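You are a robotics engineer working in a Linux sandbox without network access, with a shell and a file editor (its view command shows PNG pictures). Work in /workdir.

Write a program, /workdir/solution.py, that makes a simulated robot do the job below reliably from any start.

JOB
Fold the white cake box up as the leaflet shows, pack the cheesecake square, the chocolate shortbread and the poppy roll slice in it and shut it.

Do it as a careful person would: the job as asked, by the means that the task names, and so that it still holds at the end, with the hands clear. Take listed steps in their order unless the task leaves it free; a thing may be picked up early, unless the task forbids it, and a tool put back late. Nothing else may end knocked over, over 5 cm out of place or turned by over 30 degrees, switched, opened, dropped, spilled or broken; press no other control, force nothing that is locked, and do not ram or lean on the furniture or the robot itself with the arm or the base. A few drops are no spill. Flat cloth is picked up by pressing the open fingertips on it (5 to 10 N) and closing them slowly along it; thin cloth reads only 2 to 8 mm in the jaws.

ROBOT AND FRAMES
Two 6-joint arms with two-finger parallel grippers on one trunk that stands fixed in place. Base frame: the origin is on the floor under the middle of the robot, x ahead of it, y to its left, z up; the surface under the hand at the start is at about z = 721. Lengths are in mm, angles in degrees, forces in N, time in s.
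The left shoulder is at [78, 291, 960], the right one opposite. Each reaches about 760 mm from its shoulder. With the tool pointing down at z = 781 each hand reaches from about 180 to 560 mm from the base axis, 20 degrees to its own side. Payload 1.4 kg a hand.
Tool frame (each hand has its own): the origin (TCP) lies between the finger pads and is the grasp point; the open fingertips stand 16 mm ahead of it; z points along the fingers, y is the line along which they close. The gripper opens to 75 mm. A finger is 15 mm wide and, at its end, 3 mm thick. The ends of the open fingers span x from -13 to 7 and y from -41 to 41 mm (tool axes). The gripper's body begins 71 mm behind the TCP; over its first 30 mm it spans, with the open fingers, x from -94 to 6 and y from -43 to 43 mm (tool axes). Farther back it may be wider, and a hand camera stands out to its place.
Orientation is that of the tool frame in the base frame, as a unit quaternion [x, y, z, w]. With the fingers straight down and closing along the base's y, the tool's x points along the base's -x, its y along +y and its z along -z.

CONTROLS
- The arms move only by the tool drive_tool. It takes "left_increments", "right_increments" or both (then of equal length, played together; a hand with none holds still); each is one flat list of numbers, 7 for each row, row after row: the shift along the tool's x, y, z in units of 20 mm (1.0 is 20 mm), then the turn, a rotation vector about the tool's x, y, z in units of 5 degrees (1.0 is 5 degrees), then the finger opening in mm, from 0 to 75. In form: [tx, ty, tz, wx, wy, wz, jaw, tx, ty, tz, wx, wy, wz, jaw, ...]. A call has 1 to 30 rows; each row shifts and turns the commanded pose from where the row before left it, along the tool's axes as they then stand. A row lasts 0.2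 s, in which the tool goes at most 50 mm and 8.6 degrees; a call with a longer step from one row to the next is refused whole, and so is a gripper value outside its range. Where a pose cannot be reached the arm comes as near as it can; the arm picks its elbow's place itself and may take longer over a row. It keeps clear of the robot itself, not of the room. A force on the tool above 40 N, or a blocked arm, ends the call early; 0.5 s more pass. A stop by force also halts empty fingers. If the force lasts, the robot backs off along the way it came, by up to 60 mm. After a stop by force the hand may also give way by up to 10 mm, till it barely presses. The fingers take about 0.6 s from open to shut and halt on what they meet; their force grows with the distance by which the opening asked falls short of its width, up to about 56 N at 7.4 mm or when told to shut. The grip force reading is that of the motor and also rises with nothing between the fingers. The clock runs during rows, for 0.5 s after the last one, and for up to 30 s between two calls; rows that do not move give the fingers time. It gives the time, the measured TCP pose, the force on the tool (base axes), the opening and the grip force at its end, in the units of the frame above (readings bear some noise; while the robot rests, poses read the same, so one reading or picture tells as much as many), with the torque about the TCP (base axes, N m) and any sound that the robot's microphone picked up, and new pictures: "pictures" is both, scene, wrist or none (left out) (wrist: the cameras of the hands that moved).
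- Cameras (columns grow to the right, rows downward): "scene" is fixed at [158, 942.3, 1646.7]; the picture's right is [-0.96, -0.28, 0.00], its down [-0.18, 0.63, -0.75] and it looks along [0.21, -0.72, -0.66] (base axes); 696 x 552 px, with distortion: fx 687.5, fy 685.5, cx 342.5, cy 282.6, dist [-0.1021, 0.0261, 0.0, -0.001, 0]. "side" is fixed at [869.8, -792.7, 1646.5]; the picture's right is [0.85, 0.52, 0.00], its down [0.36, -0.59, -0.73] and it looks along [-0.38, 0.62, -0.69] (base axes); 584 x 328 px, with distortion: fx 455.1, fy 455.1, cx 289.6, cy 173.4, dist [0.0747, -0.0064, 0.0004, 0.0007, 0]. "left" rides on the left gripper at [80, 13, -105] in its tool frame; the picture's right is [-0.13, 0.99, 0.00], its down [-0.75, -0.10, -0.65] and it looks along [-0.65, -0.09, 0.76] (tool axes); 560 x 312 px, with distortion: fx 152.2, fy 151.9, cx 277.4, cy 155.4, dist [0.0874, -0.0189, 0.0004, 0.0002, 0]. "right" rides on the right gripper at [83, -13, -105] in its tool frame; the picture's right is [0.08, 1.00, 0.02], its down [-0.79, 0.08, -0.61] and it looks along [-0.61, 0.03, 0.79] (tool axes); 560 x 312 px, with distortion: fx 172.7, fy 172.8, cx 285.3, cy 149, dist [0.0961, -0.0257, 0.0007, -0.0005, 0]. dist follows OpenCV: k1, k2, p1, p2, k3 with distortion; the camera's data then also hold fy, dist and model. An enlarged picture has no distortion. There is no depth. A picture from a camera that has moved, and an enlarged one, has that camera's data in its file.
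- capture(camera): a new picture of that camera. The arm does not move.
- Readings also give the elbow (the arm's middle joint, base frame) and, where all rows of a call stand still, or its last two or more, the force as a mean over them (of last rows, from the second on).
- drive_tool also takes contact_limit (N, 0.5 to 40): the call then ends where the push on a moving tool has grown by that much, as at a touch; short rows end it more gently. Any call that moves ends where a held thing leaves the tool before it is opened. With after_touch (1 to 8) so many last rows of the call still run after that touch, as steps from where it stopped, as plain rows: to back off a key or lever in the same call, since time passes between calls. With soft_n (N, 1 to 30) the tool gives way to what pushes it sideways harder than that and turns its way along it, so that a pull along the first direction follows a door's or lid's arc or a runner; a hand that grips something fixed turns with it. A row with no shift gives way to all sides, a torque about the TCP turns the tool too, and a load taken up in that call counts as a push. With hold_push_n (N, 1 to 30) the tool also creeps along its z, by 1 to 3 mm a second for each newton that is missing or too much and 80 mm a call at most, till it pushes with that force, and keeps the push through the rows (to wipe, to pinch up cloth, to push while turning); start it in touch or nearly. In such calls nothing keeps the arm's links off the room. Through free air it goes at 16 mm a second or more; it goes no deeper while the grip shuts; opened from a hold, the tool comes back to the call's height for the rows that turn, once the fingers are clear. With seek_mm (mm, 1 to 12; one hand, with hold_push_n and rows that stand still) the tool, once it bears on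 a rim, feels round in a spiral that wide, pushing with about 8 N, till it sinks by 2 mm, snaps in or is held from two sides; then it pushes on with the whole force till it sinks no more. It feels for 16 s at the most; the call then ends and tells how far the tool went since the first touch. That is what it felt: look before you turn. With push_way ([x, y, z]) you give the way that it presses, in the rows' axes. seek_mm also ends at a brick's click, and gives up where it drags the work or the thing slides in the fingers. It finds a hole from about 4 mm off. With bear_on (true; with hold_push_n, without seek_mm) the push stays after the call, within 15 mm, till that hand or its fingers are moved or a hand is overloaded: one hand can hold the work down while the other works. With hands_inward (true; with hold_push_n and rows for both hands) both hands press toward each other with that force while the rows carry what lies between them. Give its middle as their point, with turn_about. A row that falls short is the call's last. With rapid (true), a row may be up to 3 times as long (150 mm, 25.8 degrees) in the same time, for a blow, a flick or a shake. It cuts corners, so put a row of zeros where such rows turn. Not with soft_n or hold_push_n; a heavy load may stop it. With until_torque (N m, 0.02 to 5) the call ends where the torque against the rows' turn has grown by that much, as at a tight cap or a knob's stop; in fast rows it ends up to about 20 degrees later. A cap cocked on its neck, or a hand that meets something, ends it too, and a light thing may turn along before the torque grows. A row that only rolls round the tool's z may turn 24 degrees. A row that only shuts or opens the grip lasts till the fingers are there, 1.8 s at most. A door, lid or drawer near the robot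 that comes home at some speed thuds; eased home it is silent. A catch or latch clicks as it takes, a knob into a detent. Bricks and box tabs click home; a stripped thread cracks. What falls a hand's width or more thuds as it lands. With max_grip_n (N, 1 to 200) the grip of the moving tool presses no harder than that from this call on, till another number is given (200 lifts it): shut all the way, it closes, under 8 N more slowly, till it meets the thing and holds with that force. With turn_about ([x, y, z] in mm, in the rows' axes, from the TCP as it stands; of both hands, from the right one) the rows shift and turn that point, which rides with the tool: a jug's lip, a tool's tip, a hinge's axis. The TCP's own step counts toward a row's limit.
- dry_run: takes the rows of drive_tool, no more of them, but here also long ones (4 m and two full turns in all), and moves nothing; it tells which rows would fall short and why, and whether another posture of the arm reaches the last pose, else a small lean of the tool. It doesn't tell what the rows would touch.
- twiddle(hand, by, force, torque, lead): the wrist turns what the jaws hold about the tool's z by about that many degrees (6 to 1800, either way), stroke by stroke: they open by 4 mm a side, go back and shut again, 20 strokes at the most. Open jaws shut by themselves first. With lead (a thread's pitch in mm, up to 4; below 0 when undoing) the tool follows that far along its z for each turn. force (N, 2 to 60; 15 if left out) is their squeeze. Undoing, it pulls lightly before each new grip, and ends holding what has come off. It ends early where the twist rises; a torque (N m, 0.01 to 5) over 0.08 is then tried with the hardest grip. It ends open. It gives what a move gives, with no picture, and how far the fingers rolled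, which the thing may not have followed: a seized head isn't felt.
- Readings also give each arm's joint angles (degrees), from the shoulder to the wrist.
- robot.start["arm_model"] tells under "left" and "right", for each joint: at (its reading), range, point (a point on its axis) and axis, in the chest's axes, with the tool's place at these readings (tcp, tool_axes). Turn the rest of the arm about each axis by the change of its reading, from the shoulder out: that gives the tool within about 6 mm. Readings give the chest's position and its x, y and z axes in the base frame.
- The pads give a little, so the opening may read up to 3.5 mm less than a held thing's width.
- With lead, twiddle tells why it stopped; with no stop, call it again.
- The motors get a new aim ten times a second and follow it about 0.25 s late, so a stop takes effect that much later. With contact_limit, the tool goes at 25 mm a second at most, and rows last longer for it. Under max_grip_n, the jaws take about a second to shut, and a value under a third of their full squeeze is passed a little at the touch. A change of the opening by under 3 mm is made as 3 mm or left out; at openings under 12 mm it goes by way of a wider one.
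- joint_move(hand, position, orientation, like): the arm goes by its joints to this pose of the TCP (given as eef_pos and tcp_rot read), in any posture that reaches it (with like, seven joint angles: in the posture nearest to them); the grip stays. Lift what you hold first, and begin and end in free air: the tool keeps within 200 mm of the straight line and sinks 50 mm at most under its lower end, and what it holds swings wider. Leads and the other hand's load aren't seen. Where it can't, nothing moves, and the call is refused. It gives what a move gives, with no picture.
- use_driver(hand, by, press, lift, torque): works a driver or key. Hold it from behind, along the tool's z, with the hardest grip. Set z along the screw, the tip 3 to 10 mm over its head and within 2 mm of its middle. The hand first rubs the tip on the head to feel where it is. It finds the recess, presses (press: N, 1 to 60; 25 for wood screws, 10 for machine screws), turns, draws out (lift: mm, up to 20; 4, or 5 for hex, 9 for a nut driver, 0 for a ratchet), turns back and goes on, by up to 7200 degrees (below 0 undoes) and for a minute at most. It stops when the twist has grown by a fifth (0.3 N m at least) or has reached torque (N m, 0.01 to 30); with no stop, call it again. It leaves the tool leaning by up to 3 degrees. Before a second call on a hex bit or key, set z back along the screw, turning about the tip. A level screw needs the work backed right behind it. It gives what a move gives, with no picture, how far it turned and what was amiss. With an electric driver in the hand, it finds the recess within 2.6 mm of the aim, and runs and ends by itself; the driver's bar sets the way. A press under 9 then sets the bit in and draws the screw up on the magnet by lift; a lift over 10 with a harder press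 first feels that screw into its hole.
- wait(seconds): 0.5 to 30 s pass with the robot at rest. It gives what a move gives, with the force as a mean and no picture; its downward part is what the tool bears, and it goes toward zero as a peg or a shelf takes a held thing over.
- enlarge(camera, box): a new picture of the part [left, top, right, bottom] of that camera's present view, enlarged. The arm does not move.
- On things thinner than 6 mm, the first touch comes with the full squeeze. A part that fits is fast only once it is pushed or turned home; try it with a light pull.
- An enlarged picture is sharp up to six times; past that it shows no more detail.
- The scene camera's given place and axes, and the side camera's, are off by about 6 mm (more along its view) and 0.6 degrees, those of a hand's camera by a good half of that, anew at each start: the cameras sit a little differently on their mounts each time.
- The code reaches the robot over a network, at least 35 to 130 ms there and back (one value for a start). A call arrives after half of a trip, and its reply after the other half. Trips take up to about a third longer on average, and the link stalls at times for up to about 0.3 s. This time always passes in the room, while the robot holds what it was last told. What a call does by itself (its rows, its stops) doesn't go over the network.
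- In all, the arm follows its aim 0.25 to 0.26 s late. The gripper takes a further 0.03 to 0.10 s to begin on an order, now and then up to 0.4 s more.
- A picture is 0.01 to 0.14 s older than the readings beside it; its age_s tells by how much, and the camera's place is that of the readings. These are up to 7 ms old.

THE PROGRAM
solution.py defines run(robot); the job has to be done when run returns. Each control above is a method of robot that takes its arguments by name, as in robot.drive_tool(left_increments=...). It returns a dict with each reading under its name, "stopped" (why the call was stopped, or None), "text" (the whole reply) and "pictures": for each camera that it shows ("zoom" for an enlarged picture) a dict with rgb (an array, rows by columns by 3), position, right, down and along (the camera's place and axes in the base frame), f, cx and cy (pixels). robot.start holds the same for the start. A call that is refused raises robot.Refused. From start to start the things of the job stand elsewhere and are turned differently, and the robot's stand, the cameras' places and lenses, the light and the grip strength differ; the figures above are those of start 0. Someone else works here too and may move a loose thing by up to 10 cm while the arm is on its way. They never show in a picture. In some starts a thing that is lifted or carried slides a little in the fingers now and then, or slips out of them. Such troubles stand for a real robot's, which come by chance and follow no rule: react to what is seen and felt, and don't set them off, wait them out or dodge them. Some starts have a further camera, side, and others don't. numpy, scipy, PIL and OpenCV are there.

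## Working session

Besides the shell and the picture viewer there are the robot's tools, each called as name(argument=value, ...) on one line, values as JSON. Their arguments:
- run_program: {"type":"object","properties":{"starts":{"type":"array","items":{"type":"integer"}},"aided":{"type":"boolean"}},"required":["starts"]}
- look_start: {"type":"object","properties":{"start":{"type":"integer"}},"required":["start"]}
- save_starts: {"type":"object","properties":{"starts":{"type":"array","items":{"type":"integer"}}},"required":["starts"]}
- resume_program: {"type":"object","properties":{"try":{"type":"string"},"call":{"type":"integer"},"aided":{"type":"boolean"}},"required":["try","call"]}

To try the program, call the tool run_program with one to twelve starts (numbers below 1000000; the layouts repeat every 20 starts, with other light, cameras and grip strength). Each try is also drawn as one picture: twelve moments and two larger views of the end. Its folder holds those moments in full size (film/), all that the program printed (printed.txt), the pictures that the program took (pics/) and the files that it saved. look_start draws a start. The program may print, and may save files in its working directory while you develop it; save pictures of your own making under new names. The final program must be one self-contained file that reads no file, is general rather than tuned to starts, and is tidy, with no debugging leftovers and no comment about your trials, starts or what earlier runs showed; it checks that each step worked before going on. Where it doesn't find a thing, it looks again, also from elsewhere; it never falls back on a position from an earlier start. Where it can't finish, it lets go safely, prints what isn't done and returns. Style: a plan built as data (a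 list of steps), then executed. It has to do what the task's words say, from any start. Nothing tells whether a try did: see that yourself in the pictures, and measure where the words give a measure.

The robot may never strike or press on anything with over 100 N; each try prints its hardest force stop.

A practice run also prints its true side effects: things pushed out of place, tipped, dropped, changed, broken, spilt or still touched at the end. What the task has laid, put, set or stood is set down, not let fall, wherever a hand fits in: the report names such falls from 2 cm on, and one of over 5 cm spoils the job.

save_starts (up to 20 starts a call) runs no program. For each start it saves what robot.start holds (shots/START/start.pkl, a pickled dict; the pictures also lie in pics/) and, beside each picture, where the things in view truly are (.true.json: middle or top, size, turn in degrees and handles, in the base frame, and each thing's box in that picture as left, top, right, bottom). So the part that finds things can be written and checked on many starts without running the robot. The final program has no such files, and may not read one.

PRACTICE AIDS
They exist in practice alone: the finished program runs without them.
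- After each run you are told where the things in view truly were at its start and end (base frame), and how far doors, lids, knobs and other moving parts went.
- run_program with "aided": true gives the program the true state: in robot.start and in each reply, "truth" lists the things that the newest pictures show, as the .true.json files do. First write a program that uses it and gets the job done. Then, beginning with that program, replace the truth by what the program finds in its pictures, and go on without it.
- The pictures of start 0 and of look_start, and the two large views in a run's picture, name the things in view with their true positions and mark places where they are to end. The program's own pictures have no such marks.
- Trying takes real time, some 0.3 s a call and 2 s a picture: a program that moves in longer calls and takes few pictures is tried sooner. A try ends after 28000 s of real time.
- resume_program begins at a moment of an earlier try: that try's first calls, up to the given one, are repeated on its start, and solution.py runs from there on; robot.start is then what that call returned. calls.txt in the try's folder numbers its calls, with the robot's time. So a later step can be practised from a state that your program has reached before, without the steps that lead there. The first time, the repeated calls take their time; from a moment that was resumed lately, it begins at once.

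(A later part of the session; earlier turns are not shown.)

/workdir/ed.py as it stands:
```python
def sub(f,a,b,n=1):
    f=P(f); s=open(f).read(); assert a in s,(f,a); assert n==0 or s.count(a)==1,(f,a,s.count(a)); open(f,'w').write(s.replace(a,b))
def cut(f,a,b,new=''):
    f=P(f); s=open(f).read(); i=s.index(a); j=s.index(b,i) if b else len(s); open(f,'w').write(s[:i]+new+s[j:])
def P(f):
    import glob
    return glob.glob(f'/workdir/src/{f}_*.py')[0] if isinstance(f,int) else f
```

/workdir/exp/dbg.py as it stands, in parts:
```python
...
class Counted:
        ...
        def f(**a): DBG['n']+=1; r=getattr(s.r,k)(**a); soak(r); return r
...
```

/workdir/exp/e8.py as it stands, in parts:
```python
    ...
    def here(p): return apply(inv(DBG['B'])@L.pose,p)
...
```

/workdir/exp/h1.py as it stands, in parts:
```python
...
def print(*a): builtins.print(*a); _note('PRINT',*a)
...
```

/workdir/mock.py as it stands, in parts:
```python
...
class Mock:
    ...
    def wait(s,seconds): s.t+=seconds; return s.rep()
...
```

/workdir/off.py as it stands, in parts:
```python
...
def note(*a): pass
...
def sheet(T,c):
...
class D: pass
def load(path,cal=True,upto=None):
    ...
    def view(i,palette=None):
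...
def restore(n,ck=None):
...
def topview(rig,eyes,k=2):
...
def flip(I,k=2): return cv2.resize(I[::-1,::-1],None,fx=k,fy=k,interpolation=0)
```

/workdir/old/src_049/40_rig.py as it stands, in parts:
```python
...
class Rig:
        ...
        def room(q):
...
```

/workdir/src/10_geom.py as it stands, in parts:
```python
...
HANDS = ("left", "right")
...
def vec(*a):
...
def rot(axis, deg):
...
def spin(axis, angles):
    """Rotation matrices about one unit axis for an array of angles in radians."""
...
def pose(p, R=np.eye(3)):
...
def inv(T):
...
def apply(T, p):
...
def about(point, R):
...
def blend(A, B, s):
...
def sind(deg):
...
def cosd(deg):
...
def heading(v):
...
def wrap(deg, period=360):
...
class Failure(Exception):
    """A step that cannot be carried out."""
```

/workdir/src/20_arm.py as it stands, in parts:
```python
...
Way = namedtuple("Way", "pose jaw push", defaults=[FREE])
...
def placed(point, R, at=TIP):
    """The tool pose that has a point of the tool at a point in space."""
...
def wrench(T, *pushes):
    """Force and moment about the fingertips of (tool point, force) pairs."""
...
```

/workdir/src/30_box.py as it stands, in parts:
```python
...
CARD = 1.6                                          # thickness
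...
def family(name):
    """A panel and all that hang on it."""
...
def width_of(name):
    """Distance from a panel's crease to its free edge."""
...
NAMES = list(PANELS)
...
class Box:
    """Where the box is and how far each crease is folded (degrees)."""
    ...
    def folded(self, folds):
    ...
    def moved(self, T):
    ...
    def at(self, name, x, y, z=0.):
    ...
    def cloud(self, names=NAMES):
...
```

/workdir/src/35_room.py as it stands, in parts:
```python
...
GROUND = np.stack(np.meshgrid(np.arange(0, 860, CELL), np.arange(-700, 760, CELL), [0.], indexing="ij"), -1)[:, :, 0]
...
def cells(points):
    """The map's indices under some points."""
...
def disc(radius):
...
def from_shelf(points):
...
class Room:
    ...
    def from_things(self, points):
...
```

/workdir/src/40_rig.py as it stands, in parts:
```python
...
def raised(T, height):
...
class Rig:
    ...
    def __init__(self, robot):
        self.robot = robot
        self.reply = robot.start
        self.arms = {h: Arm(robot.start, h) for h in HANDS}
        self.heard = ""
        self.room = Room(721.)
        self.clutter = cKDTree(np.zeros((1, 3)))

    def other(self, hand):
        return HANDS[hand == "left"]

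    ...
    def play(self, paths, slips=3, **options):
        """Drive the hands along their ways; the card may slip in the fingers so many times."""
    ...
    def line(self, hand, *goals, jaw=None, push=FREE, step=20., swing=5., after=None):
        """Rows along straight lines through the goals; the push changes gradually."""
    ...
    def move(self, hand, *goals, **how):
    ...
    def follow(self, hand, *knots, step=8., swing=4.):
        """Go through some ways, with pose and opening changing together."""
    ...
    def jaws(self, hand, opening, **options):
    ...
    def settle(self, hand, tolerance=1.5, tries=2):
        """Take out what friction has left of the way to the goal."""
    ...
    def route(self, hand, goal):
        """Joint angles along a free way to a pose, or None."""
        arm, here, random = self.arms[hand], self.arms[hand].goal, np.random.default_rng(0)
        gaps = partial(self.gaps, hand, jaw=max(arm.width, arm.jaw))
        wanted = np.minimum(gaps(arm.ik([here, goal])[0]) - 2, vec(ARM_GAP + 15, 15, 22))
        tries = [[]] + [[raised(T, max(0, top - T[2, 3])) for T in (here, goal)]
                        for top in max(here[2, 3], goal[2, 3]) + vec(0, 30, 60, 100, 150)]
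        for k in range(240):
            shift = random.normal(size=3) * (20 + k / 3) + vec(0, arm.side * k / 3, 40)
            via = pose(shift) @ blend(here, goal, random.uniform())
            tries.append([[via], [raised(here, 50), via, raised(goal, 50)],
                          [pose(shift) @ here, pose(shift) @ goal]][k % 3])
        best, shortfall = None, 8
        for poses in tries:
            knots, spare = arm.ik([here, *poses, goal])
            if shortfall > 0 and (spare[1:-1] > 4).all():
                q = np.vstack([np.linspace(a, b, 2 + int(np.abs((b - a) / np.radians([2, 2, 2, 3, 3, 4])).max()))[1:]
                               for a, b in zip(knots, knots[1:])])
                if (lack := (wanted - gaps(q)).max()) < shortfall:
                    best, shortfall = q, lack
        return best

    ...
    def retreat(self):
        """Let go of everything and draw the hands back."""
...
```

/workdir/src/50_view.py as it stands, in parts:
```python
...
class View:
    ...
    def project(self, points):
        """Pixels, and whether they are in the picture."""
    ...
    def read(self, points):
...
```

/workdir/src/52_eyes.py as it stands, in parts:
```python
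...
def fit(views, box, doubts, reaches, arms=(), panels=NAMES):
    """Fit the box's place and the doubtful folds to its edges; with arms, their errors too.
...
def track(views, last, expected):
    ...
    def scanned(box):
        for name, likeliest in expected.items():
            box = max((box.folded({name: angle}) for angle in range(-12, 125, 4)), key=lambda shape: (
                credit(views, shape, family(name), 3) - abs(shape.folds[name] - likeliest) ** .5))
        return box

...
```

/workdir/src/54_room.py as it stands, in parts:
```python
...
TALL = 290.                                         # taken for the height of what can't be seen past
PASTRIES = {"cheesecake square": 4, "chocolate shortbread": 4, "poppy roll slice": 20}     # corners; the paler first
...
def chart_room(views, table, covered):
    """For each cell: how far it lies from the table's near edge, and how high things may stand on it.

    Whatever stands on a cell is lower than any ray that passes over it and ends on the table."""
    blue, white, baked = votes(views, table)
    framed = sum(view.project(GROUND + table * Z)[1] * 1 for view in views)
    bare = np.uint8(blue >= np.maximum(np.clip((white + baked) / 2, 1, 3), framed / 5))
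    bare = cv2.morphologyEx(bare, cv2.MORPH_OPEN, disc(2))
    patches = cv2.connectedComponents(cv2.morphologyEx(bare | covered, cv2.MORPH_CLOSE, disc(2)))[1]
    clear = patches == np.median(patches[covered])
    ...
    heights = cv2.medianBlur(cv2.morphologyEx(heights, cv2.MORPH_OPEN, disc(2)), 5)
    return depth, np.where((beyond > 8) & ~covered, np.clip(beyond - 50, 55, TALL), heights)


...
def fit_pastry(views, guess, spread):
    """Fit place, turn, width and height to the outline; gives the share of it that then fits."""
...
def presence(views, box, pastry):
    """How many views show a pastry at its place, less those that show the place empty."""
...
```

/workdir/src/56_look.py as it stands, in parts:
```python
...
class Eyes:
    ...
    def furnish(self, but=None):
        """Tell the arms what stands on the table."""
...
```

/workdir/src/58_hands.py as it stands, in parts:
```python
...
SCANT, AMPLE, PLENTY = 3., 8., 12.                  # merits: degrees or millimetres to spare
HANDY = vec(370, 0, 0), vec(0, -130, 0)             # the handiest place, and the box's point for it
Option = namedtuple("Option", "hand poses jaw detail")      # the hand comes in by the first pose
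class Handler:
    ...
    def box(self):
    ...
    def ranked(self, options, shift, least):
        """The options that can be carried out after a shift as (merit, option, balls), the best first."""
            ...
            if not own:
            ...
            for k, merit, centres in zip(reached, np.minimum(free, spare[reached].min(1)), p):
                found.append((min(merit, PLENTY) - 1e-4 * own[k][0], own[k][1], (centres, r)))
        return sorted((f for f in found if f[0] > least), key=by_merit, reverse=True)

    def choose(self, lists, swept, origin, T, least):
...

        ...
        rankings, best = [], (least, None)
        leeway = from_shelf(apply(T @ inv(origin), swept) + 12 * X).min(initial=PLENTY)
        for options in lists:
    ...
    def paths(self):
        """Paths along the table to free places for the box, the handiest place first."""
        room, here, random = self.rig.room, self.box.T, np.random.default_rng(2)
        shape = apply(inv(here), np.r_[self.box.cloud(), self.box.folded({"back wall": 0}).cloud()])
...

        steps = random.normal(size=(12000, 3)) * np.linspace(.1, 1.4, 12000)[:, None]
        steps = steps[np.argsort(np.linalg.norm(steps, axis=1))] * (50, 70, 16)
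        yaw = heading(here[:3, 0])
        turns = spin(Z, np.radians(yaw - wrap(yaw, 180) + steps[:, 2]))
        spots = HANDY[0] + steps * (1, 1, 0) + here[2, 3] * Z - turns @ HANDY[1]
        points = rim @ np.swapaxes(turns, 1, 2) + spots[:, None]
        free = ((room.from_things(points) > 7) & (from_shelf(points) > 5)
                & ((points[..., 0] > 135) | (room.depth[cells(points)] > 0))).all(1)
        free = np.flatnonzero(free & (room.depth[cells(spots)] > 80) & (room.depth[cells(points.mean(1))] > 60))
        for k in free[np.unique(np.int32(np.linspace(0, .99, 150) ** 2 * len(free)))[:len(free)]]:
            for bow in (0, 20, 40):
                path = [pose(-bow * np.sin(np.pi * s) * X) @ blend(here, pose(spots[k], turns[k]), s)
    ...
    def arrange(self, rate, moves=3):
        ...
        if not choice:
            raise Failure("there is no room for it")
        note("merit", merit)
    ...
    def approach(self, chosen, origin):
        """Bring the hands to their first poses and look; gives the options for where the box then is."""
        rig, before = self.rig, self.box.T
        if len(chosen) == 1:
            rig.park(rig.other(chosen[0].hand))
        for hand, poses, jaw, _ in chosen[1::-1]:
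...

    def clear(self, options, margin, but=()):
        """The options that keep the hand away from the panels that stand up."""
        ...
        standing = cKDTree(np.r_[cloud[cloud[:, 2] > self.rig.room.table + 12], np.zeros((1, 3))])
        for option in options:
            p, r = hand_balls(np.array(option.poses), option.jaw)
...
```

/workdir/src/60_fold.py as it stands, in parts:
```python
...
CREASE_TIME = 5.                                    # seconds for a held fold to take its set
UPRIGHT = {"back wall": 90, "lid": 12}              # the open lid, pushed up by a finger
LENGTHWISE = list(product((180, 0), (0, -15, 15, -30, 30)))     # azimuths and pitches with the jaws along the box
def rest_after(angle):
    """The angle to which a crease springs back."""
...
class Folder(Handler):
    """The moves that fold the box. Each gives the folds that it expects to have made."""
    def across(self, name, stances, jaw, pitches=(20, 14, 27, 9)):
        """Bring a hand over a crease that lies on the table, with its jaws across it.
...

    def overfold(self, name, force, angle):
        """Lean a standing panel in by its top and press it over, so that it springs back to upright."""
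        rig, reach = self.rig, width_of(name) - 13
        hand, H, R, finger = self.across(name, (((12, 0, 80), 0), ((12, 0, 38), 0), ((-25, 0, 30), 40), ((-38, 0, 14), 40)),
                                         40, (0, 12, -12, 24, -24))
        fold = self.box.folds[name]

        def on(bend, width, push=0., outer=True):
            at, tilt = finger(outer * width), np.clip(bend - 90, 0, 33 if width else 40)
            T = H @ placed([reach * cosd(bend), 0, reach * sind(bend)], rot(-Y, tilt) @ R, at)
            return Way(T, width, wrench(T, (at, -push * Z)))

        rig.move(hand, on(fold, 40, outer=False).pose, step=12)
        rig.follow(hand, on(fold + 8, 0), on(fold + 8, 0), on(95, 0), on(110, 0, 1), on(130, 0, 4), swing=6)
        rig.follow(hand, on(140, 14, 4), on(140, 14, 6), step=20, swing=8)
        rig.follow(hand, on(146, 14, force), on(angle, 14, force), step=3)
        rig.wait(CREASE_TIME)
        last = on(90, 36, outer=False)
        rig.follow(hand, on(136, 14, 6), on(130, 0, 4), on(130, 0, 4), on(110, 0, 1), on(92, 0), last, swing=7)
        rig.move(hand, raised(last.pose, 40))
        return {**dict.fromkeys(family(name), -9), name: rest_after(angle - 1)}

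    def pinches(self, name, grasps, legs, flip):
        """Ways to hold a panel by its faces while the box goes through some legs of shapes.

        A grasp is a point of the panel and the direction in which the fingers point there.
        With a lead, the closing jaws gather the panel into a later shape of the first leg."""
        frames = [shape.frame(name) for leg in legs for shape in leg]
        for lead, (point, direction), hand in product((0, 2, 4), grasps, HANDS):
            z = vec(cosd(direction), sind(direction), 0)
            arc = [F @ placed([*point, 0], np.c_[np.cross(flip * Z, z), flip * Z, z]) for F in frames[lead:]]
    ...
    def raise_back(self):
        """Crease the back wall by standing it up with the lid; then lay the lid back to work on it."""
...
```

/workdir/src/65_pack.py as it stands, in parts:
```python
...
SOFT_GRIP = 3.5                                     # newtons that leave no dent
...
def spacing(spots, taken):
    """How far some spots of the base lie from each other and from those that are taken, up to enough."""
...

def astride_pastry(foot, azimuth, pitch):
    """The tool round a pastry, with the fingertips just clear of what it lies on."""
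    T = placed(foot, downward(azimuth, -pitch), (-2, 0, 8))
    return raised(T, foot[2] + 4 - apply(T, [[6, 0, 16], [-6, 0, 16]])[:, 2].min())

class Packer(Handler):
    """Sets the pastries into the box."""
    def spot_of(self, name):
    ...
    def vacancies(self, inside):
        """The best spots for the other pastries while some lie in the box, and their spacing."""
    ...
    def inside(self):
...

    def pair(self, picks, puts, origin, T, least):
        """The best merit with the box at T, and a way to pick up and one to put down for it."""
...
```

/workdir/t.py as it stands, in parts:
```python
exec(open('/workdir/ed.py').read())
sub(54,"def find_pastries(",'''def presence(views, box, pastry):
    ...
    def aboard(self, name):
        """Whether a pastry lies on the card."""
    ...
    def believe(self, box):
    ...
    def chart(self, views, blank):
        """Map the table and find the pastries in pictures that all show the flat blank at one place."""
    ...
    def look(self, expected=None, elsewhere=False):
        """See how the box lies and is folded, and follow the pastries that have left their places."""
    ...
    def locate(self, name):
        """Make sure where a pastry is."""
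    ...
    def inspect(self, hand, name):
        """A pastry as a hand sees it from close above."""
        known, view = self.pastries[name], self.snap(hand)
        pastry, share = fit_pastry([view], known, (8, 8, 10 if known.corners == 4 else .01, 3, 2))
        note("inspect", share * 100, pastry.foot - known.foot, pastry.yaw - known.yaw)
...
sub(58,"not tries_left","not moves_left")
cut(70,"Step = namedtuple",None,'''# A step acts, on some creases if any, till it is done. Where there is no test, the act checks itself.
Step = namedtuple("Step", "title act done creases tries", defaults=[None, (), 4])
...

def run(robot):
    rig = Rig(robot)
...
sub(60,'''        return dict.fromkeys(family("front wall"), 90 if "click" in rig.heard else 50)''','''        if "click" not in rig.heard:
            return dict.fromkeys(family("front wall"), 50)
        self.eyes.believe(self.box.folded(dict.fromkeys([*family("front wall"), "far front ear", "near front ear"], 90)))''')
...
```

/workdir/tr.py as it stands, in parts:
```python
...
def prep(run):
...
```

```bash
cd /workdir && cat mkck2.py; cat > t1.py <<'E'
from tr import *
T=[]
for run,n0 in (('057_start45',295),('057_start54',397)):
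    d=prep(run)
    for v in [v for v in d.S[:4] if not v.arm]:
        I=cv2.resize(v.rgb,None,fx=2,fy=2,interpolation=cv2.INTER_CUBIC); I=np.uint8(255*(I/255)**.55)
        for x,z,c in ((130,890,(255,0,0)),(166,890,(0,255,0)),(166,860,(0,0,255))):
            p,s=v.project(np.array([(x,y,z) for y in range(-440,441,20)],float))
            for a in p: cv2.circle(I,tuple(np.int32(a*2+.5)),2,c,-1)
        c=np.int32(p.mean(0)*2); I=np.pad(I,((500,500),(500,500),(0,0)))[c[1]+500-400:c[1]+500+400,c[0]+500-260:c[0]+500+260]
        T.append(I)
sheet(T[:3],3)
E
python3 t1.py | cut -c1-400
```

```text
import pickle,sys,zlib
for p in sys.argv[1:]:
    n=int(p.rstrip('/').split('start')[1])%20; c=pickle.load(open(p+'/d.pkl','rb'))['cks']
    for k in sorted(c):
        x=pickle.loads(zlib.decompress(c[k]))
        if x['box']: x.update(stage=1,n=0); open(f'/workdir/ck/{n}','wb').write(zlib.compress(pickle.dumps(x))); print(n,k,end='; '); break
```

View /workdir/pics/m.png

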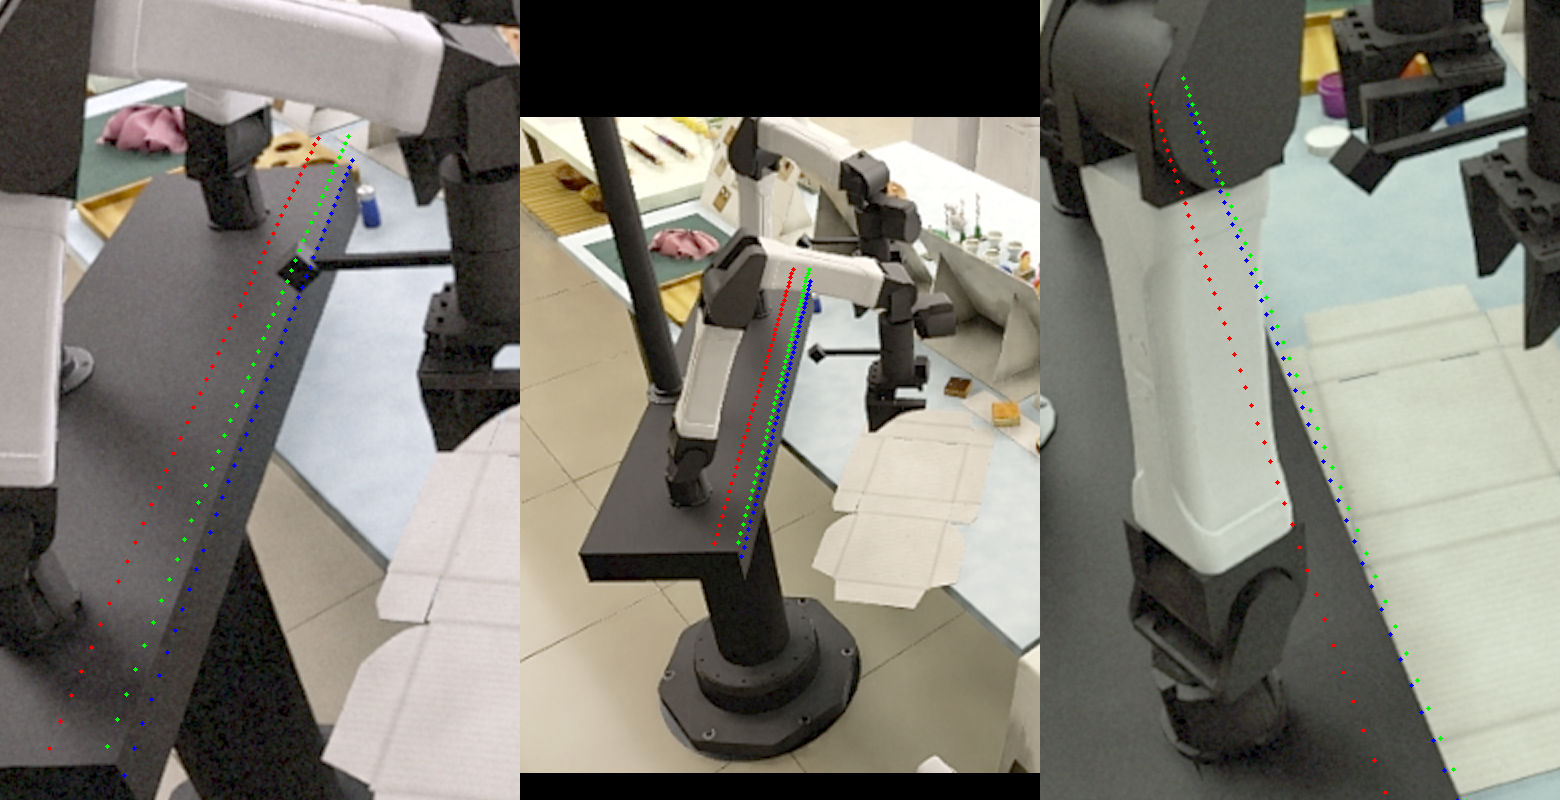

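```bash
cd /workdir
cat > t1.py <<'E'
from off import *
T=[]
for n in range(20):
    try: rig,eyes=restore(n)
    except Exception as e: print(n,e); continue
    I=flip(topview(rig,eyes),1)[:,:340].copy(); cv2.line(I,(0,214-42),(340,214-42),(0,0,0)); cv2.putText(I,str(n),(5,205),0,.6,(255,255,255),2); T.append(I)
sheet(T,4)
E
python3 t1.py | cut -c1-400; ls -d runs/049* runs/05[0-7]* | tr '\n' ' '
```

```text
12 [Errno 2] No such file or directory: '/workdir/ck/12'
runs/049_start20 runs/049_start21 runs/049_start22 runs/049_start23 runs/049_start24 runs/049_start25 runs/049_start26 runs/049_start27 runs/049_start28 runs/049_start29 runs/049_start30 runs/049_start31 runs/050_start32 runs/050_start33 runs/051_start33 runs/052_start33 runs/053_start33 runs/054_start33 runs/055_start33 runs/056_start34 runs/056_start35 runs/056_start36 runs/056_start37 runs/056_start38 runs/056_start39 runs/057_start42 runs/057_start45 runs/057_start49 runs/057_start54 runs/057_start56 runs/057_start58 
```

View /workdir/pics/m.png

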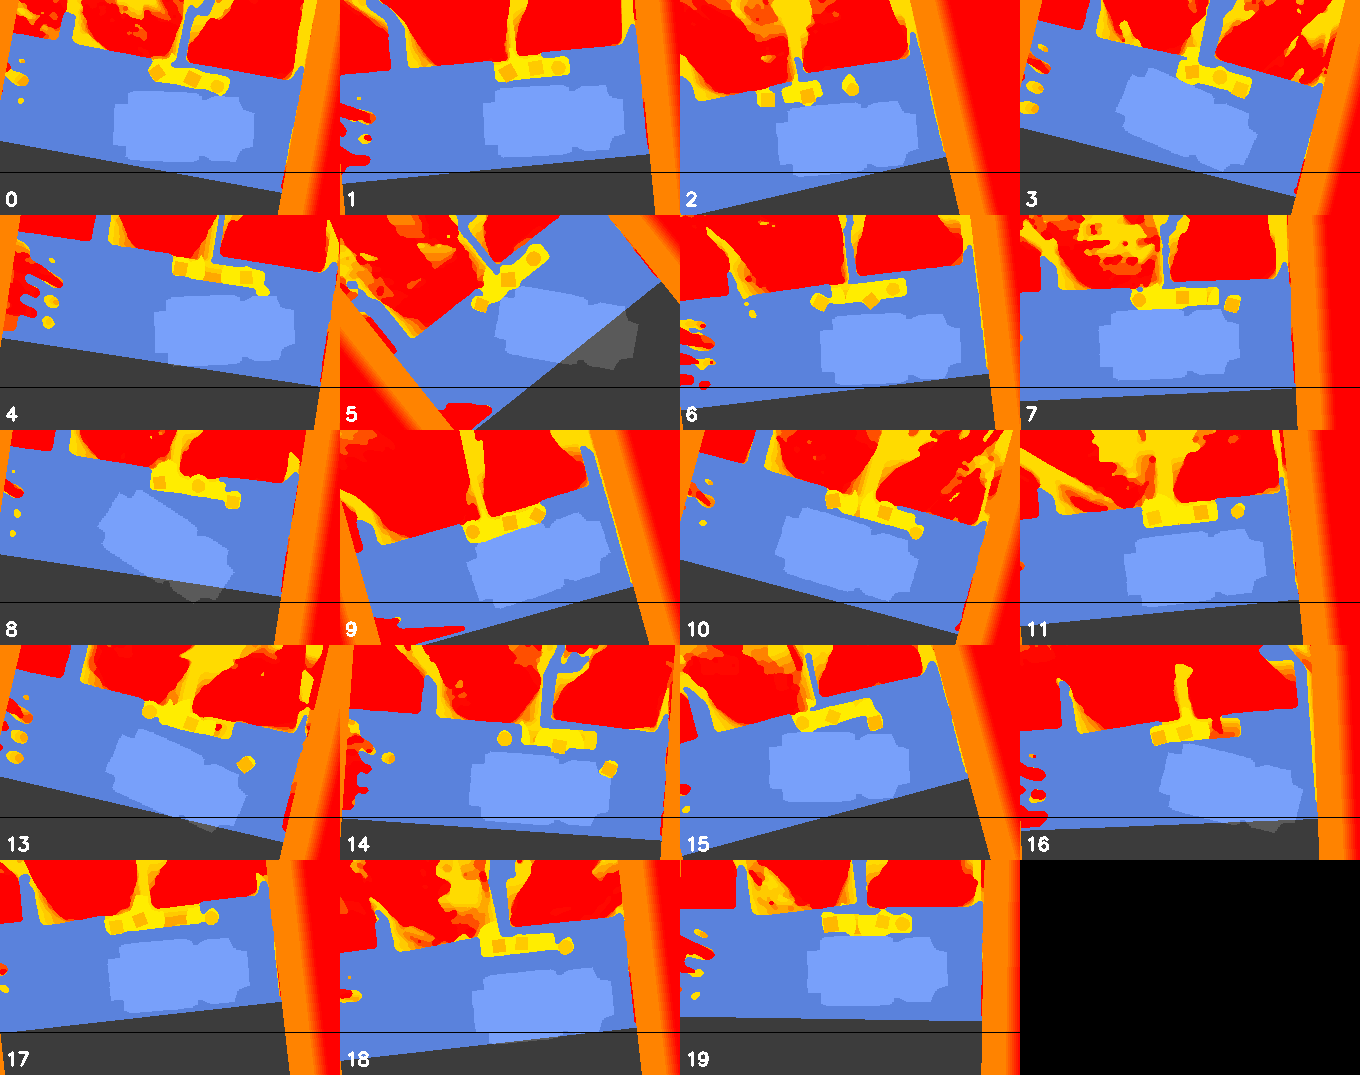

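```bash
cd /workdir && python3 mkck2.py runs/057_start56 runs/050_start32; python3 - <<'E'
exec(open('/workdir/ed.py').read())
sub(58,"swept) + 12 * X)","swept))")
E
cat > t1.py <<'E'
from off import *
done={n:90 for n in NAMES if 'side' in n or 'ear' in n or n in family('front wall')}
class Stop(Exception): pass
for n in (14,9,2,15,16,11):
    rig,eyes=restore(n); eyes.believe(eyes.box.folded(done)); F=Folder(rig,eyes)
    def arrange(rate,moves=3):
        out=[]; room=rig.room; shape=apply(inv(eyes.box.T),eyes.box.cloud())
        for y in range(0,360,30):
            best=(-9,0,0,0)
            for yaw in range(-24,33,4):
                for x in range(420,260,-6):
                    T=pose([x,y,eyes.box.T[2,3]],rot(Z,yaw)); c=room.from_things(apply(T,shape)).min()
                    if c>5:
                        m,ch=rate(T,best[0] if best[0]>0 else 0)
                        if ch: best=(m,x,yaw,c)
                        if c>22 or best[0]>11: break
            out.append('%d:%.0f(%d,%d)'%(y,*best[:3]) if best[0]>0 else '')
        print(n,*out,flush=True); raise Stop
    F.arrange=arrange
    try: F.raise_back()
    except Stop: pass
E
time python3 t1.py | cut -c1-400
```

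```text
16 59; 14   60:3(264,0) 90:4(270,4) 120:7(270,4) 150:7(264,4) 180:4(276,0) 210:7(282,8) 240:7(282,8)  300:0(276,12) 
9   60:1(330,16) 90:4(306,4) 120:12(300,12) 150:12(312,0) 180:12(318,4) 210:12(288,12) 240:6(282,8)   
2      150:1(306,20) 180:2(342,0) 210:9(294,16) 240:12(330,4) 270:11(294,12) 300:3(282,12) 
15  30:1(420,-12) 60:2(420,-12) 90:7(420,-8) 120:12(420,-8) 150:12(408,-8) 180:12(336,12) 210:12(396,-4) 240:12(342,8) 270:8(312,12)  
16 0:1(318,20) 30:3(282,24) 60:11(300,12) 90:12(366,-4) 120:12(360,-4) 150:12(360,-4) 180:12(366,-4) 210:12(348,0) 240:12(330,4) 270:10(288,12) 300:2(282,12) 
11    90:1(324,8) 120:1(300,16) 150:12(300,16) 180:12(348,4) 210:12(342,4) 240:12(324,8) 270:9(300,12) 300:0(288,12) Traceback (most recent call last):
  File "/workdir/mkck2.py", line 3, in <module>
    n=int(p.rstrip('/').split('start')[1])%20; c=pickle.load(open(p+'/d.pkl','rb'))['cks']
                                                             ~~~~^^^^^^^^^^^^^^^^^
FileNotFoundError: [Errno 2] No such file or directory: 'runs/050_start32/d.pkl'

real	0m13.092s
user	0m12.772s
sys	0m0.461s
```

```bash
cd /workdir && sed -i "s/or 'ear' in n/or n.endswith('ear')/" t1.py && time python3 t1.py | cut -c1-400
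```

```text
14        210:6(300,4) 240:6(300,4)   
9   60:1(330,16) 90:4(306,4) 120:12(300,12) 150:12(312,0) 180:12(318,4) 210:11(306,4) 240:4(300,4)   
2      150:1(306,20) 180:2(342,0) 210:9(294,16) 240:12(330,4) 270:11(294,12) 300:2(288,12) 
15  30:1(420,-12) 60:2(420,-12) 90:7(420,-8) 120:12(420,-8) 150:12(408,-8) 180:12(336,12) 210:12(396,-4) 240:12(342,8) 270:8(312,12)  
16 0:1(318,20) 30:3(282,24) 60:11(300,12) 90:12(366,-4) 120:12(360,-4) 150:12(360,-4) 180:12(366,-4) 210:12(348,0) 240:12(330,4) 270:10(294,12) 300:1(282,12) 
11    90:1(324,8) 120:1(300,16) 150:12(300,16) 180:12(348,4) 210:12(342,4) 240:12(324,8) 270:9(300,12) 300:0(288,12) 
real	0m10.997s
user	0m10.733s
sys	0m0.455s
```

```bash
cd /workdir && cp -r src old/src_057 && python3 - <<'E'
exec(open('/workdir/ed.py').read())
# overhang
sub(54,'''    return depth, np.where((beyond > 8)''','''    sideways = cv2.line(0 * disc(25), *np.int32(np.rint(25 + np.outer((25, -25), inward[:2] * (1, -1)))).tolist(), 1)
    overhung = cv2.dilate(cv2.morphologyEx(np.uint8(heights == TALL), cv2.MORPH_OPEN, disc(8)), sideways)
    heights[(overhung > 0) & (heights > 0)] = TALL
    return depth, np.where((beyond > 8)''')
sub(54,'''ends on the table."""''','''ends on the table,
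    unless it is the flank of something tall, which may overhang."""''')
# tracker bounds
sub(52,'''            box = max((box.folded({name: angle}) for angle in range(-12, 125, 4)), key''','''            low, high = np.clip(np.sort([last.folds[name], likeliest]) + [-25, 25], -12, 116)
            box = max((box.folded({name: angle}) for angle in np.arange(low, high + 1, 4)), key''')
# overfold
cut(60,"    def overfold(","    def pinches(",'''    def overfold(self, name, force, angle):
        """Pin the card with one finger and press a standing panel far over with the other; it springs back upright."""
        rig, length = self.rig, width_of(name)
        pin = -min(71 - length * cosd(self.box.folds[name]), length + 7) * X
        reach = -pin[0] - 20
        hand, H, R, finger = self.across(name, ((pin + [45, 0, 77], 0), (pin + [38, 0, 2], 0), (pin + [17, 0, 13], 39)),
                                         75, (0, 12, -12, 24, -24))

        def on(bend):
            return reach * vec(cosd(bend), 0, sind(bend))

        def spanning(tip, pinning, bending=0.):
            width = min(np.linalg.norm(tip - pin), 75)
            T = H @ placed(pin - Z, rot(-Y, heading((tip - pin)[::2])) @ R, finger(-width))
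            return Way(T, width, wrench(T, (finger(-width), -pinning * Z), (finger(width), -bending * Z)))

        level = pin + [75, 0, 4]
        over = [spanning(level, 12), spanning(pin + [67, 0, 27], 12), spanning(on(112), 12, 1),
                spanning(on(128), 12, 3), spanning(on(143), 9, 7)]
        T = H @ placed(on(angle), rot(-Y, 33) @ R, finger(14))
        rig.move(hand, *(H @ placed(pin + offset, R) for offset in ([45, 0, 30], [38, 0, 12])), step=12)
        rig.follow(hand, spanning(level, 0), spanning(level, 6), over[0], *over, step=6)
        rig.follow(hand, Way(T, 14, wrench(T, (finger(14), -force * Z))), step=2)
        rig.wait(CREASE_TIME)
        last = spanning(pin + [74, 0, 12], 0)
        rig.follow(hand, *over[:0:-1], last, step=6)
        rig.move(hand, raised(last.pose, 8), raised(last.pose, 72))
        return {**dict.fromkeys(family(name), -9), name: rest_after(angle - 1)}

''')
# margins from things
cut(58,"        steps = random.normal(size=(12000, 3))","            for bow in",'''        steps = random.normal(size=(12000, 3)) * np.linspace(.1, 1.4, 12000)[:, None]
        yaw = heading(here[:3, 0])
        turns = spin(Z, np.radians(yaw - wrap(yaw, 180) + 16 * steps[:, 2]))
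        spots = HANDY[0] + steps * (50, 70, 0) + here[2, 3] * Z - turns @ HANDY[1]
        points = rim @ np.swapaxes(turns, 1, 2) + spots[:, None]
        leeway = room.from_things(points).min(1)
        free = ((from_shelf(points) > 5) & ((points[..., 0] > 135) | (room.depth[cells(points)] > 0))).all(1)
        free = np.flatnonzero(free & (leeway > 7) & (room.depth[cells(spots)] > 80) & (room.depth[cells(points.mean(1))] > 60))
        free = free[np.argsort((np.linalg.norm(steps, axis=1) - np.minimum(leeway, 25) / 20)[free])]
        for k in free[np.unique(np.int32(np.linspace(0, .99, 150) ** 2 * len(free)))[:len(free)]]:
''')
sub(58,"room, here, random = self.rig.room, self.box.T, np.random.default_rng(2)","room, here, random = self.rig.room, self.box.T, self.rig.random")
sub(40,"arm, here, random = self.arms[hand], self.arms[hand].goal, np.random.default_rng(0)","arm, here, random = self.arms[hand], self.arms[hand].goal, self.random")
sub(40,'''        self.clutter = cKDTree(np.zeros((1, 3)))
''','''        self.clutter = cKDTree(np.zeros((1, 3)))
        self.random = np.random.default_rng(0)
        self.chosen, self.shunned = [], []          # postures in use, and those that have led to a mishap
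''')
sub(58,'''                found.append((min(merit, PLENTY) - 1e-4 * own[k][0], own[k][1], (centres, r)))''','''                rank, option = own[k]
                blame = self.rig.shunned.count((hand, option.detail))
                found.append((min(merit, PLENTY) - 2 * blame - 1e-4 * rank, option, (centres, r)))''')
sub(58,'''        if len(chosen) == 1:
            rig.park''','''        rig.chosen = [(option.hand, option.detail) for option in chosen]
        if len(chosen) == 1:
            rig.park''')
sub(58,'raise Failure("there is no room for it")','raise Crowded("there is no room for it")')
sub(10,'''    """A step that cannot be carried out."""
''','''    """A step that cannot be carried out."""


class Crowded(Failure):
    """A step for which there is no room."""
''')
# inspect
cut(56,"        pastry, share = fit_pastry([view], known,",None,'''        guesses = [known._replace(foot=known.foot + [x, y, 0], yaw=known.yaw + yaw)
                   for x, y, yaw in product((0, -20, 20), (0, -20, 20), (0, -25, 25) if known.corners == 4 else (0,))]
        pastry, share = max((fit_pastry([view], guess, (10, 10, 12 if known.corners == 4 else .01, 2, 1.5)) for guess in guesses),
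                            key=lambda f: f[1] - np.linalg.norm(f[0].foot - known.foot) / 300)
        note("inspect", share * 100, pastry.foot - known.foot, pastry.yaw - known.yaw, pastry.width)
        if share < .4 or presence([view], self.box, pastry) < -.3:
            del self.pastries[name]
            raise Failure(f"the {name} has moved")
        self.pastries[name] = pastry
        if np.linalg.norm(pastry.foot - known.foot) > 14 or abs(wrap(pastry.yaw - known.yaw, 90)) > 14:
            raise Failure(f"the {name} has moved")
        return pastry
''')
cut(65,"    def pair(",None,'''    def picks(self, name):
        """The ways to pick a pastry up, ranked."""
        eyes, pastry = self.eyes, self.eyes.pastries[name]
        eyes.furnish(but=name)
        picks = self.ranked([Option(hand, [raised(T, CARRY if eyes.aboard(name) else 45), T], 75, (pitch, azimuth))
                             for pitch in range(0, 56, 4) for azimuth in range(0, 360, 360 // pastry.corners)
                             for T in [astride_pastry(pastry.foot, pastry.yaw + azimuth, pitch)] for hand in HANDS], np.eye(4), 0)
        eyes.furnish()
        return picks

    def beside(self, picks, T):
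        """Merit and option of each pick while the box stands at T."""
        walls = cKDTree(self.standing(self.box.moved(T)))
        return [(min(merit + 8, (walls.query(p, distance_upper_bound=80)[0] - r).min() + 6, 15) - pick.detail[0] / 50, pick)
                for merit, pick, (p, r) in picks]

    def pair(self, picks, puts, origin, T, least):
        """The best merit with the box at T, and a way to pick up and one to put down that differ little."""
        puts = self.ranked(puts, T @ inv(origin), SCANT)
        return max([(least, None)] + [
            (min(merit, worth + 8) - abs(pick.detail[0] - put.detail[0]) / 12
             - max(0, -3 * pick.poses[0][:3, 1] @ put.poses[0][:3, 1]), [pick, put])
            for merit, pick in self.beside(picks, T) for worth, put, _ in puts if put.hand == pick.hand], key=by_merit)

    def pack(self, name):
        """Set a pastry down on a free spot of the base, with the box moved to suit."""
        eyes, width = self.eyes, self.eyes.locate(name).width
        origin, others = self.box.T, set(self.inside()) - {name}
        spot = self.vacancies(others)[1][0]
        closing = max((90, 0), key=lambda angle: min(
            min(110 - np.abs(finger).max(), spacing([finger], [self.spot_of(other) for other in others]))
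            for finger in spot + 36 * np.outer((1, -1), (cosd(angle), sind(angle)))))
        puts = self.clear((Option(hand, [raised(T, CARRY), raised(T, 25), T], width + 9, (pitch, azimuth))
                           for pitch in range(0, 41, 4) for azimuth in heading(origin[:3, 0]) + closing + vec(90, -90)
                           for T in [astride_pastry(self.box.at("base", *spot, CARD / 2), azimuth, pitch)]
                           for hand in HANDS), -1)
        pick, put = self.arrange(partial(self.pair, self.picks(name), list(puts), origin), 0 if eyes.aboard(name) else 3)
        note("pack", pick.hand, pick.detail, put.detail[0], spot, closing)
        self.approach([pick], self.box.T)
        self.transfer(name, pick, self.box.T @ inv(origin) @ put.poses[-1], self.box.at("base", *spot, CARD / 2))

    def put_aside(self):
        """Take the pastry that is most in the way of the folding to a free spot farther off."""
        eyes, room = self.eyes, self.rig.room
        loose = [name for name in eyes.pastries if not eyes.aboard(name) and off_bench(eyes.pastries[name].foot) < ASIDE]
        if not loose:
            return
        name = min(loose, key=lambda name: off_bench(eyes.pastries[name].foot))
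        foot, spots = eyes.locate(name).foot, GROUND[::5, ::5].reshape(-1, 3) + (room.table + 1) * Z
        spots = spots[(off_bench(spots) > ASIDE + 15) & (room.depth[cells(spots)] > 60) & (spots[:, 0] > 240)
                      & (room.from_things(spots) > 55) & (self.rig.clutter.query(spots)[0] > 60)]
        options = []
        for spot, (merit, pick) in product(sorted(spots, key=lambda spot: np.linalg.norm(spot - foot))[:80],
                                           sorted(self.beside(self.picks(name), self.box.T), key=by_merit)[:-13:-1]):
            shoulder = self.rig.arms[pick.hand].foot
            down = pose(spot, rot(Z, heading(spot - shoulder) - heading(foot - shoulder))) @ pose(-foot) @ pick.poses[1]
            way = [raised(blend(pick.poses[1], down, s), CARRY) for s in np.linspace(0, 1, 5)]
            options += [pick._replace(poses=[*pick.poses, *way, down], detail=tuple(spot))] * int(merit > SCANT)
        for _, option, _ in self.ranked(options, np.eye(4), 0)[:1]:
            note("aside", name, option.hand, np.array(option.detail))
            self.approach([option], self.box.T)
            self.transfer(name, option, option.poses[-1], vec(*option.detail))

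    def transfer(self, name, pick, down, foot):
        """Take a pastry gently from where the hand now sees it, and let go of it at a pose."""
        rig, eyes, hand, arm = self.rig, self.eyes, pick.hand, self.rig.arms[pick.hand]
        planned, seen = pick.poses[1], eyes.inspect(hand, name)
        centre, over = apply(planned, BITE), raised(down, CARRY)
        askew = wrap(seen.yaw - heading(planned[:3, 1]), 90) if seen.corners == 4 else 0
        if np.linalg.norm((seen.foot - centre)[:2]) > 14 or abs(askew) > 14:
            raise Failure(f"the {name} has moved")
        T = pose((seen.foot - centre) * [1, 1, 0]) @ about(centre, rot(Z, askew)) @ planned
        lifted = raised(blend(T, down, .08), over[2, 3] - T[2, 3])

        def holding():
            return abs(arm.width - seen.width) < 12

        def bring(*poses, **pace):
            if not holding():
                raise Failure(f"the {name} is not in the fingers")
            rig.play({hand: rig.line(hand, *poses, **pace)}, slips=0)

        for goal in (raised(T, 28), T):
            rig.move(hand, goal, step=10)
            rig.settle(hand)
        rig.play({hand: [Way(T, 0)] * 8}, slips=0, max_grip_n=SOFT_GRIP)
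        try:
            bring(raised(T, 15), lifted, over, step=14, swing=4)
            rig.settle(hand)
            bring(raised(down, 12), down, step=8)
        except Failure:
            if holding():
                bring(raised(arm.goal, lifted[2, 3] - arm.goal[2, 3]), lifted, raised(T, 15), T, step=14, swing=4)
            raise
        rig.jaws(hand, arm.width + 10, max_grip_n=200)
        rig.move(hand, raised(down, 25), over)
        eyes.pastries[name] = seen._replace(foot=foot, yaw=heading(down[:3, 1]))
        eyes.furnish()
        eyes.locate(name)
''')
sub(56,'''        if np.linalg.norm(pastry.foot - known.foot) > 14 or abs(wrap(pastry.yaw - known.yaw, 90)) > 14:
            raise Failure(f"the {name} has moved")
''','')
sub(65,"SPOTS = ",'''BITE = vec(-2, 0, 8)                                # the tool's point in the middle of a pastry
CARRY = 68.                                         # the lift that clears the walls
BENCH = vec(330, -130, 0), vec(330, 260, 2000)      # the line along which the box is worked on
ASIDE = 200.                                        # how far from it a pastry is out of the way
SPOTS = ''')
sub(65,"(-2, 0, 8))\n    return","BITE)\n    return")
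sub(65,"def astride_pastry(",'''def off_bench(points):
    return np.linalg.norm(points - np.clip(points, *BENCH), axis=-1)


def astride_pastry(''')
cut(58,"    def clear(","        for option in options:",'''    def standing(self, box, but=()):
        """The points of the card that are off the table."""
        cloud = box.cloud([name for name in NAMES if name not in but])
        return np.r_[cloud[cloud[:, 2] > self.rig.room.table + 12], np.zeros((1, 3))]

    def clear(self, options, margin, but=()):
        """The options that keep the hand away from the panels that stand up."""
        standing = cKDTree(self.standing(self.box, but))
''')
cut(70,"# A step acts","def run(",'''# A step acts till it is done; where there is no test, the act checks itself. It may make some folds.
Step = namedtuple("Step", "title act done folds tries", defaults=[None, None, 4])


def make_plan(rig, eyes):
    """The job as a list of stages, each a list of steps that build on each other."""
    folder, packer = Folder(rig, eyes), Packer(rig, eyes)

    def bent(name, least):
        return lambda: eyes.box.folds[name] >= least

    def stood(name, angle):
        return [Step(f"prise the {name} off the table", partial(folder.prise, name), bent(name, 24), {name: 30}, 9),
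                Step(f"stand the {name} up", partial(folder.stand, name, angle), bent(name, 59), {name: 65})]

    def squared(name, force, angle):
        return [*stood(name, 127), Step(f"crease the {name} square", partial(folder.overfold, name, force, angle),
                                        bent(name, 83), {name: 85}, 5)]

    def ears(end):
        return [Step(f"turn the {name} in", partial(folder.ear, name), bent(name, 83), {name: 80})
                for name in (f"far {end} ear", f"near {end} ear")]

    return [[Step("find the blank", eyes.survey)],
            squared("far side", 14, 150),
            squared("near side", 14, 150),
            [*ears("front"), Step("roll the front wall over the ears", folder.front, bent("inner wall", 80), CURLED)],
            ears("back"),
            [Step("raise the back wall and the lid", folder.raise_back, None, {"back wall": 40, "lid": 10}, 5)],
            squared("far wing", 24, 160),
            squared("near wing", 24, 160),
            stood("flap", 122),
            [Step(f"pack the {name}", partial(packer.pack, name), partial(packer.packed, name), None, 7) for name in PASTRIES],
            [Step("shut the lid", folder.shut, folder.is_shut, {"back wall": 70, "lid": 70, "flap": 70})]]


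def recover(step, failure, rig, eyes):
    """After a mishap: make room if it was lacking, let go, and take stock, from elsewhere if need be."""
    if isinstance(failure, Crowded):
        with suppress(Failure):
            Packer(rig, eyes).put_aside()
    else:
        rig.shunned += rig.chosen
    rig.retreat()
    if eyes.palettes:
        try:
            eyes.look(step.folds)
        except Failure:
            eyes.look(step.folds, elsewhere=True)


def carry_out(stage, rig, eyes):
    """Work at the first step that is not done till all are."""
    tried, passed, rig.shunned = [], [], []
    while step := next((s for s in stage if not (s.done() if s.done else s in passed)), None):
        if tried.count(step) == step.tries:
            raise Failure(f"{step.tries} tries to {step.title} have failed")
        tried.append(step)
        note("STEP", step.title)
        try:
            eyes.look(step.act())
            passed.append(step)
        except Failure as failure:
            print(f"Trouble on trying to {step.title}: {failure}")
            recover(step, failure, rig, eyes)


''')
sub(60,'''            return dict.fromkeys(family("front wall"), 50)''','''            return CURLED''')
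sub(60,'''UPRIGHT = ''','''CURLED = dict.fromkeys(family("front wall"), 68)    # the front wall, rolled but not caught
UPRIGHT = ''')
E
cat > t1.py <<'E'
from tr import *
d=prep('057_start58'); rig,eyes=restore(18,d.cks[691]); used={i for l in d.looks for i in l[0]}; known=dict(eyes.pastries)
t=d.true['cheesecake square']; print(apply(d.G,np.array(t['centre'])*[1,1,0]),t['yaw'],t['size'],known['cheesecake square'])
import off; off.note=print
for i in [i for i in range(d.looks[0][0][0],len(d.raw)) if i not in used]:
    v=d.get([i])[0][0]; eyes.snap=lambda h:v; eyes.pastries=dict(known); t0=time.process_time(); print(eyes.inspect('left','cheesecake square').foot,time.process_time()-t0)
E
python3 t1.py | cut -c1-300; cat mock.py mall.py
```

```text
[540.6 112.7 726.8] -98.0 [53.0, 53.0, 24.0] Pastry(foot=array([514.7, 121.8, 727. ]), yaw=np.float64(4.754988852224146), width=np.float64(51.65912224691298), height=np.float64(22.627989914764957), corners=4)
inspect 100.0 [21.  -9.9  0. ] -13.872796999690214 51.05596989400418
[535.7 111.9 727. ] 0.07793125999999972
inspect 97.87234042553192 [25.8 -7.9  0. ] -12.779407963721344 50.85029818772839
[540.4 113.9 727. ] 0.07923063100000016
inspect 97.91666666666666 [ 20.5 -10.1   0. ] -14.048244833803405 51.0181842490653
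[535.1 111.7 727. ] 0.07814082000000022
inspect 97.77777777777777 [25.6 -8.2  0. ] -12.909614862961591 50.9684725003708
[540.3 113.6 727. ] 0.07826823999999988
inspect 95.83333333333334 [ 20.7 -10.    0. ] -13.582782795803796 50.95927976808598
[535.4 111.8 727. ] 0.07960154099999972
inspect 95.83333333333334 [20.9 -9.2  0. ] -13.532211258297776 50.97832950751872
[535.6 112.6 727. ] 0.07842402999999987
"""usage: python3 mock.py [start]  -- runs solution.py against an ideal robot; folds are faked by FAKE hooks"""
import sys,pickle,copy,time,os,numpy as np
G={}
exec(compile(open('/workdir/solution.py').read(),'solution.py','exec'),G)
globals().update({k:G[k] for k in ('pose','turn','Arm','Rotation','HANDS','JOINTS')})
class Refused(Exception): pass
class Mock:
    Refused=Refused
    def __init__(s,n):
        s.start=pickle.load(open(f'/workdir/shots/{n}/start.pkl','rb')); s.r=dict(s.start)
        s.a={h:Arm(s.start,h) for h in HANDS}; s.T={h:s.a[h].reading for h in HANDS}; s.w={h:75 for h in HANDS}; s.t=0; s.n=0
    def rep(s):
        s.n+=1
        for h in HANDS:
            q=np.zeros(7); q[JOINTS]=np.degrees(s.a[h].ik(s.T[h])[0])
            s.r.update({h+'_eef_pos':s.T[h][:3,3],h+'_tcp_rot':Rotation.from_matrix(s.T[h][:3,:3]).as_quat(),h+'_joint angles':q,h+'_width':s.w[h],h+'_grasp_force':5})
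        s.r['time']=s.t; s.r['truth']=[]; s.r['heard']='click'
        return dict(s.r)
    def drive_tool(s,**a):
        for h in HANDS:
            R=np.reshape(a.get(h+'_increments',[]),(-1,7)); assert len(R)<=30
            for r in R:
                assert np.linalg.norm(r[:3])<=2.5 and np.linalg.norm(r[3:6])<=1.72 and 0<=r[6]<=75
                s.T[h]=s.T[h]@pose(r[:3]*20,turn(np.radians(r[3:6]*5))); s.g=a.get('max_grip_n',getattr(s,'g',200)); s.w[h]=max(r[6],52*(s.g<5))
            s.t+=.2*len(R)
        s.t+=.5
        return s.rep()
    def joint_move(s,hand,position,orientation,**a): s.T[hand]=pose(position,Rotation.from_quat(orientation).as_matrix()); return s.rep()
    def wait(s,seconds): s.t+=seconds; return s.rep()
    def capture(s,**a): return s.rep()
    def enlarge(s,**a): return s.rep()
if __name__=='__main__':
    m=Mock(int(sys.argv[1]) if len(sys.argv)>1 else 12); G['MOCK'].append(1); t=time.time()
    if not G['CK']: G['MOCK'].append(open(f'/workdir/ck/{sys.argv[1]}','rb').read())
    G['run'](m); print('calls',m.n,'sim',round(m.t),'cpu',round(time.time()-t))
import subprocess,sys,re,os
from concurrent.futures import ThreadPoolExecutor
def one(n):
    os.makedirs(f'/tmp/m{n}',exist_ok=True)
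    r=subprocess.run(['python3','/workdir/mock.py',n],cwd=f'/tmp/m{n}',capture_output=True,text=True,env=dict(os.environ,OMP_NUM_THREADS='1',OPENBLAS_NUM_THREADS='1'))
    o=n+': '; st=''
    for l in open(f'/tmp/m{n}/log.txt'):
        w=l.split()
        if l[0]=='#': st=w[1][:3]+''.join(x[0].upper() for x in w[3:5])
        elif w[0]=='move': o+=f"{st}:{w[1]}>{w[2]}{''.join(w[3:]).replace('.',',')} "
        elif w[0]=='merit' and float(w[1])<8: o+=f'{st}={w[1]} '
        elif w[0]=='pack': o+=f'p{w[1][0]}{w[2]}/{w[3]} '
        elif w[0]=='PRINT' and w[1]=='Trouble': o+=st+'!'+l.split(':')[1].strip()[:25]+' '
    return o+r.stdout.strip().split('\n')[-1]+r.stderr[-300:]
for s in ThreadPoolExecutor(2).map(one,sys.argv[1:] or sorted(os.listdir('/workdir/ck'),key=int)): print(s[:600],flush=True)
```

```bash
cd /workdir && cat > mkck3.py <<'E'
from off import *
import os
RUNS={n:f'049_start{20+n}' for n in range(12)}; RUNS.update({13:'050_start33',15:'056_start35',17:'056_start37',19:'056_start39'}); RUNS.update({n%20:f'057_start{n}' for n in (42,45,49,54,56,58)})
for a in sys.argv[1:]: RUNS={int(a.split('start')[1])%20:a for a in sys.argv[1:]}
def one(n):
  try:
    d=load('runs/'+RUNS[n],True,0); looks=getattr(d,'looks',None); n0=looks[0][0][0] if looks else len(d.raw); S=[d.view(i) for i in range(n0)]
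    ck=pickle.loads(zlib.decompress(open(f'ck/{n}','rb').read()))
    if getattr(d,'cks',None):
        ck=next(x for k in sorted(d.cks) for x in [pickle.loads(zlib.decompress(d.cks[k]))] if x['box']); ck.update(stage=1,n=0)
    rig,eyes=restore(n,zlib.compress(pickle.dumps(ck)))
    eyes.chart(S,fit(S,Box(ck['box'][0]),{},(18,12,8,5,3,2),list(d.arms.values()))[0])
    ck.update(heights=eyes.heights,depth=np.float16(rig.room.depth),pastries={k:tuple(p) for k,p in eyes.pastries.items()}); open(f'ck/{n}','wb').write(zlib.compress(pickle.dumps(ck)))
    I=flip(topview(rig,eyes),1)[:,:340].copy(); cv2.line(I,(0,214-42),(340,214-42),(0,0,0)); cv2.putText(I,f'{n} ({len(eyes.pastries)})',(5,205),0,.6,(255,255,255),2); return I
  except Exception as e: print(n,repr(e))
from multiprocessing import Pool
cv2.setNumThreads(1)
sheet([I for I in Pool(2).map(one,sorted(RUNS)) if I is not None],4)
E
time OMP_NUM_THREADS=1 python3 mkck3.py
```

```text
13 FileNotFoundError(2, 'No such file or directory')
real	0m44.531s
user	1m23.980s
sys	0m2.900s
```

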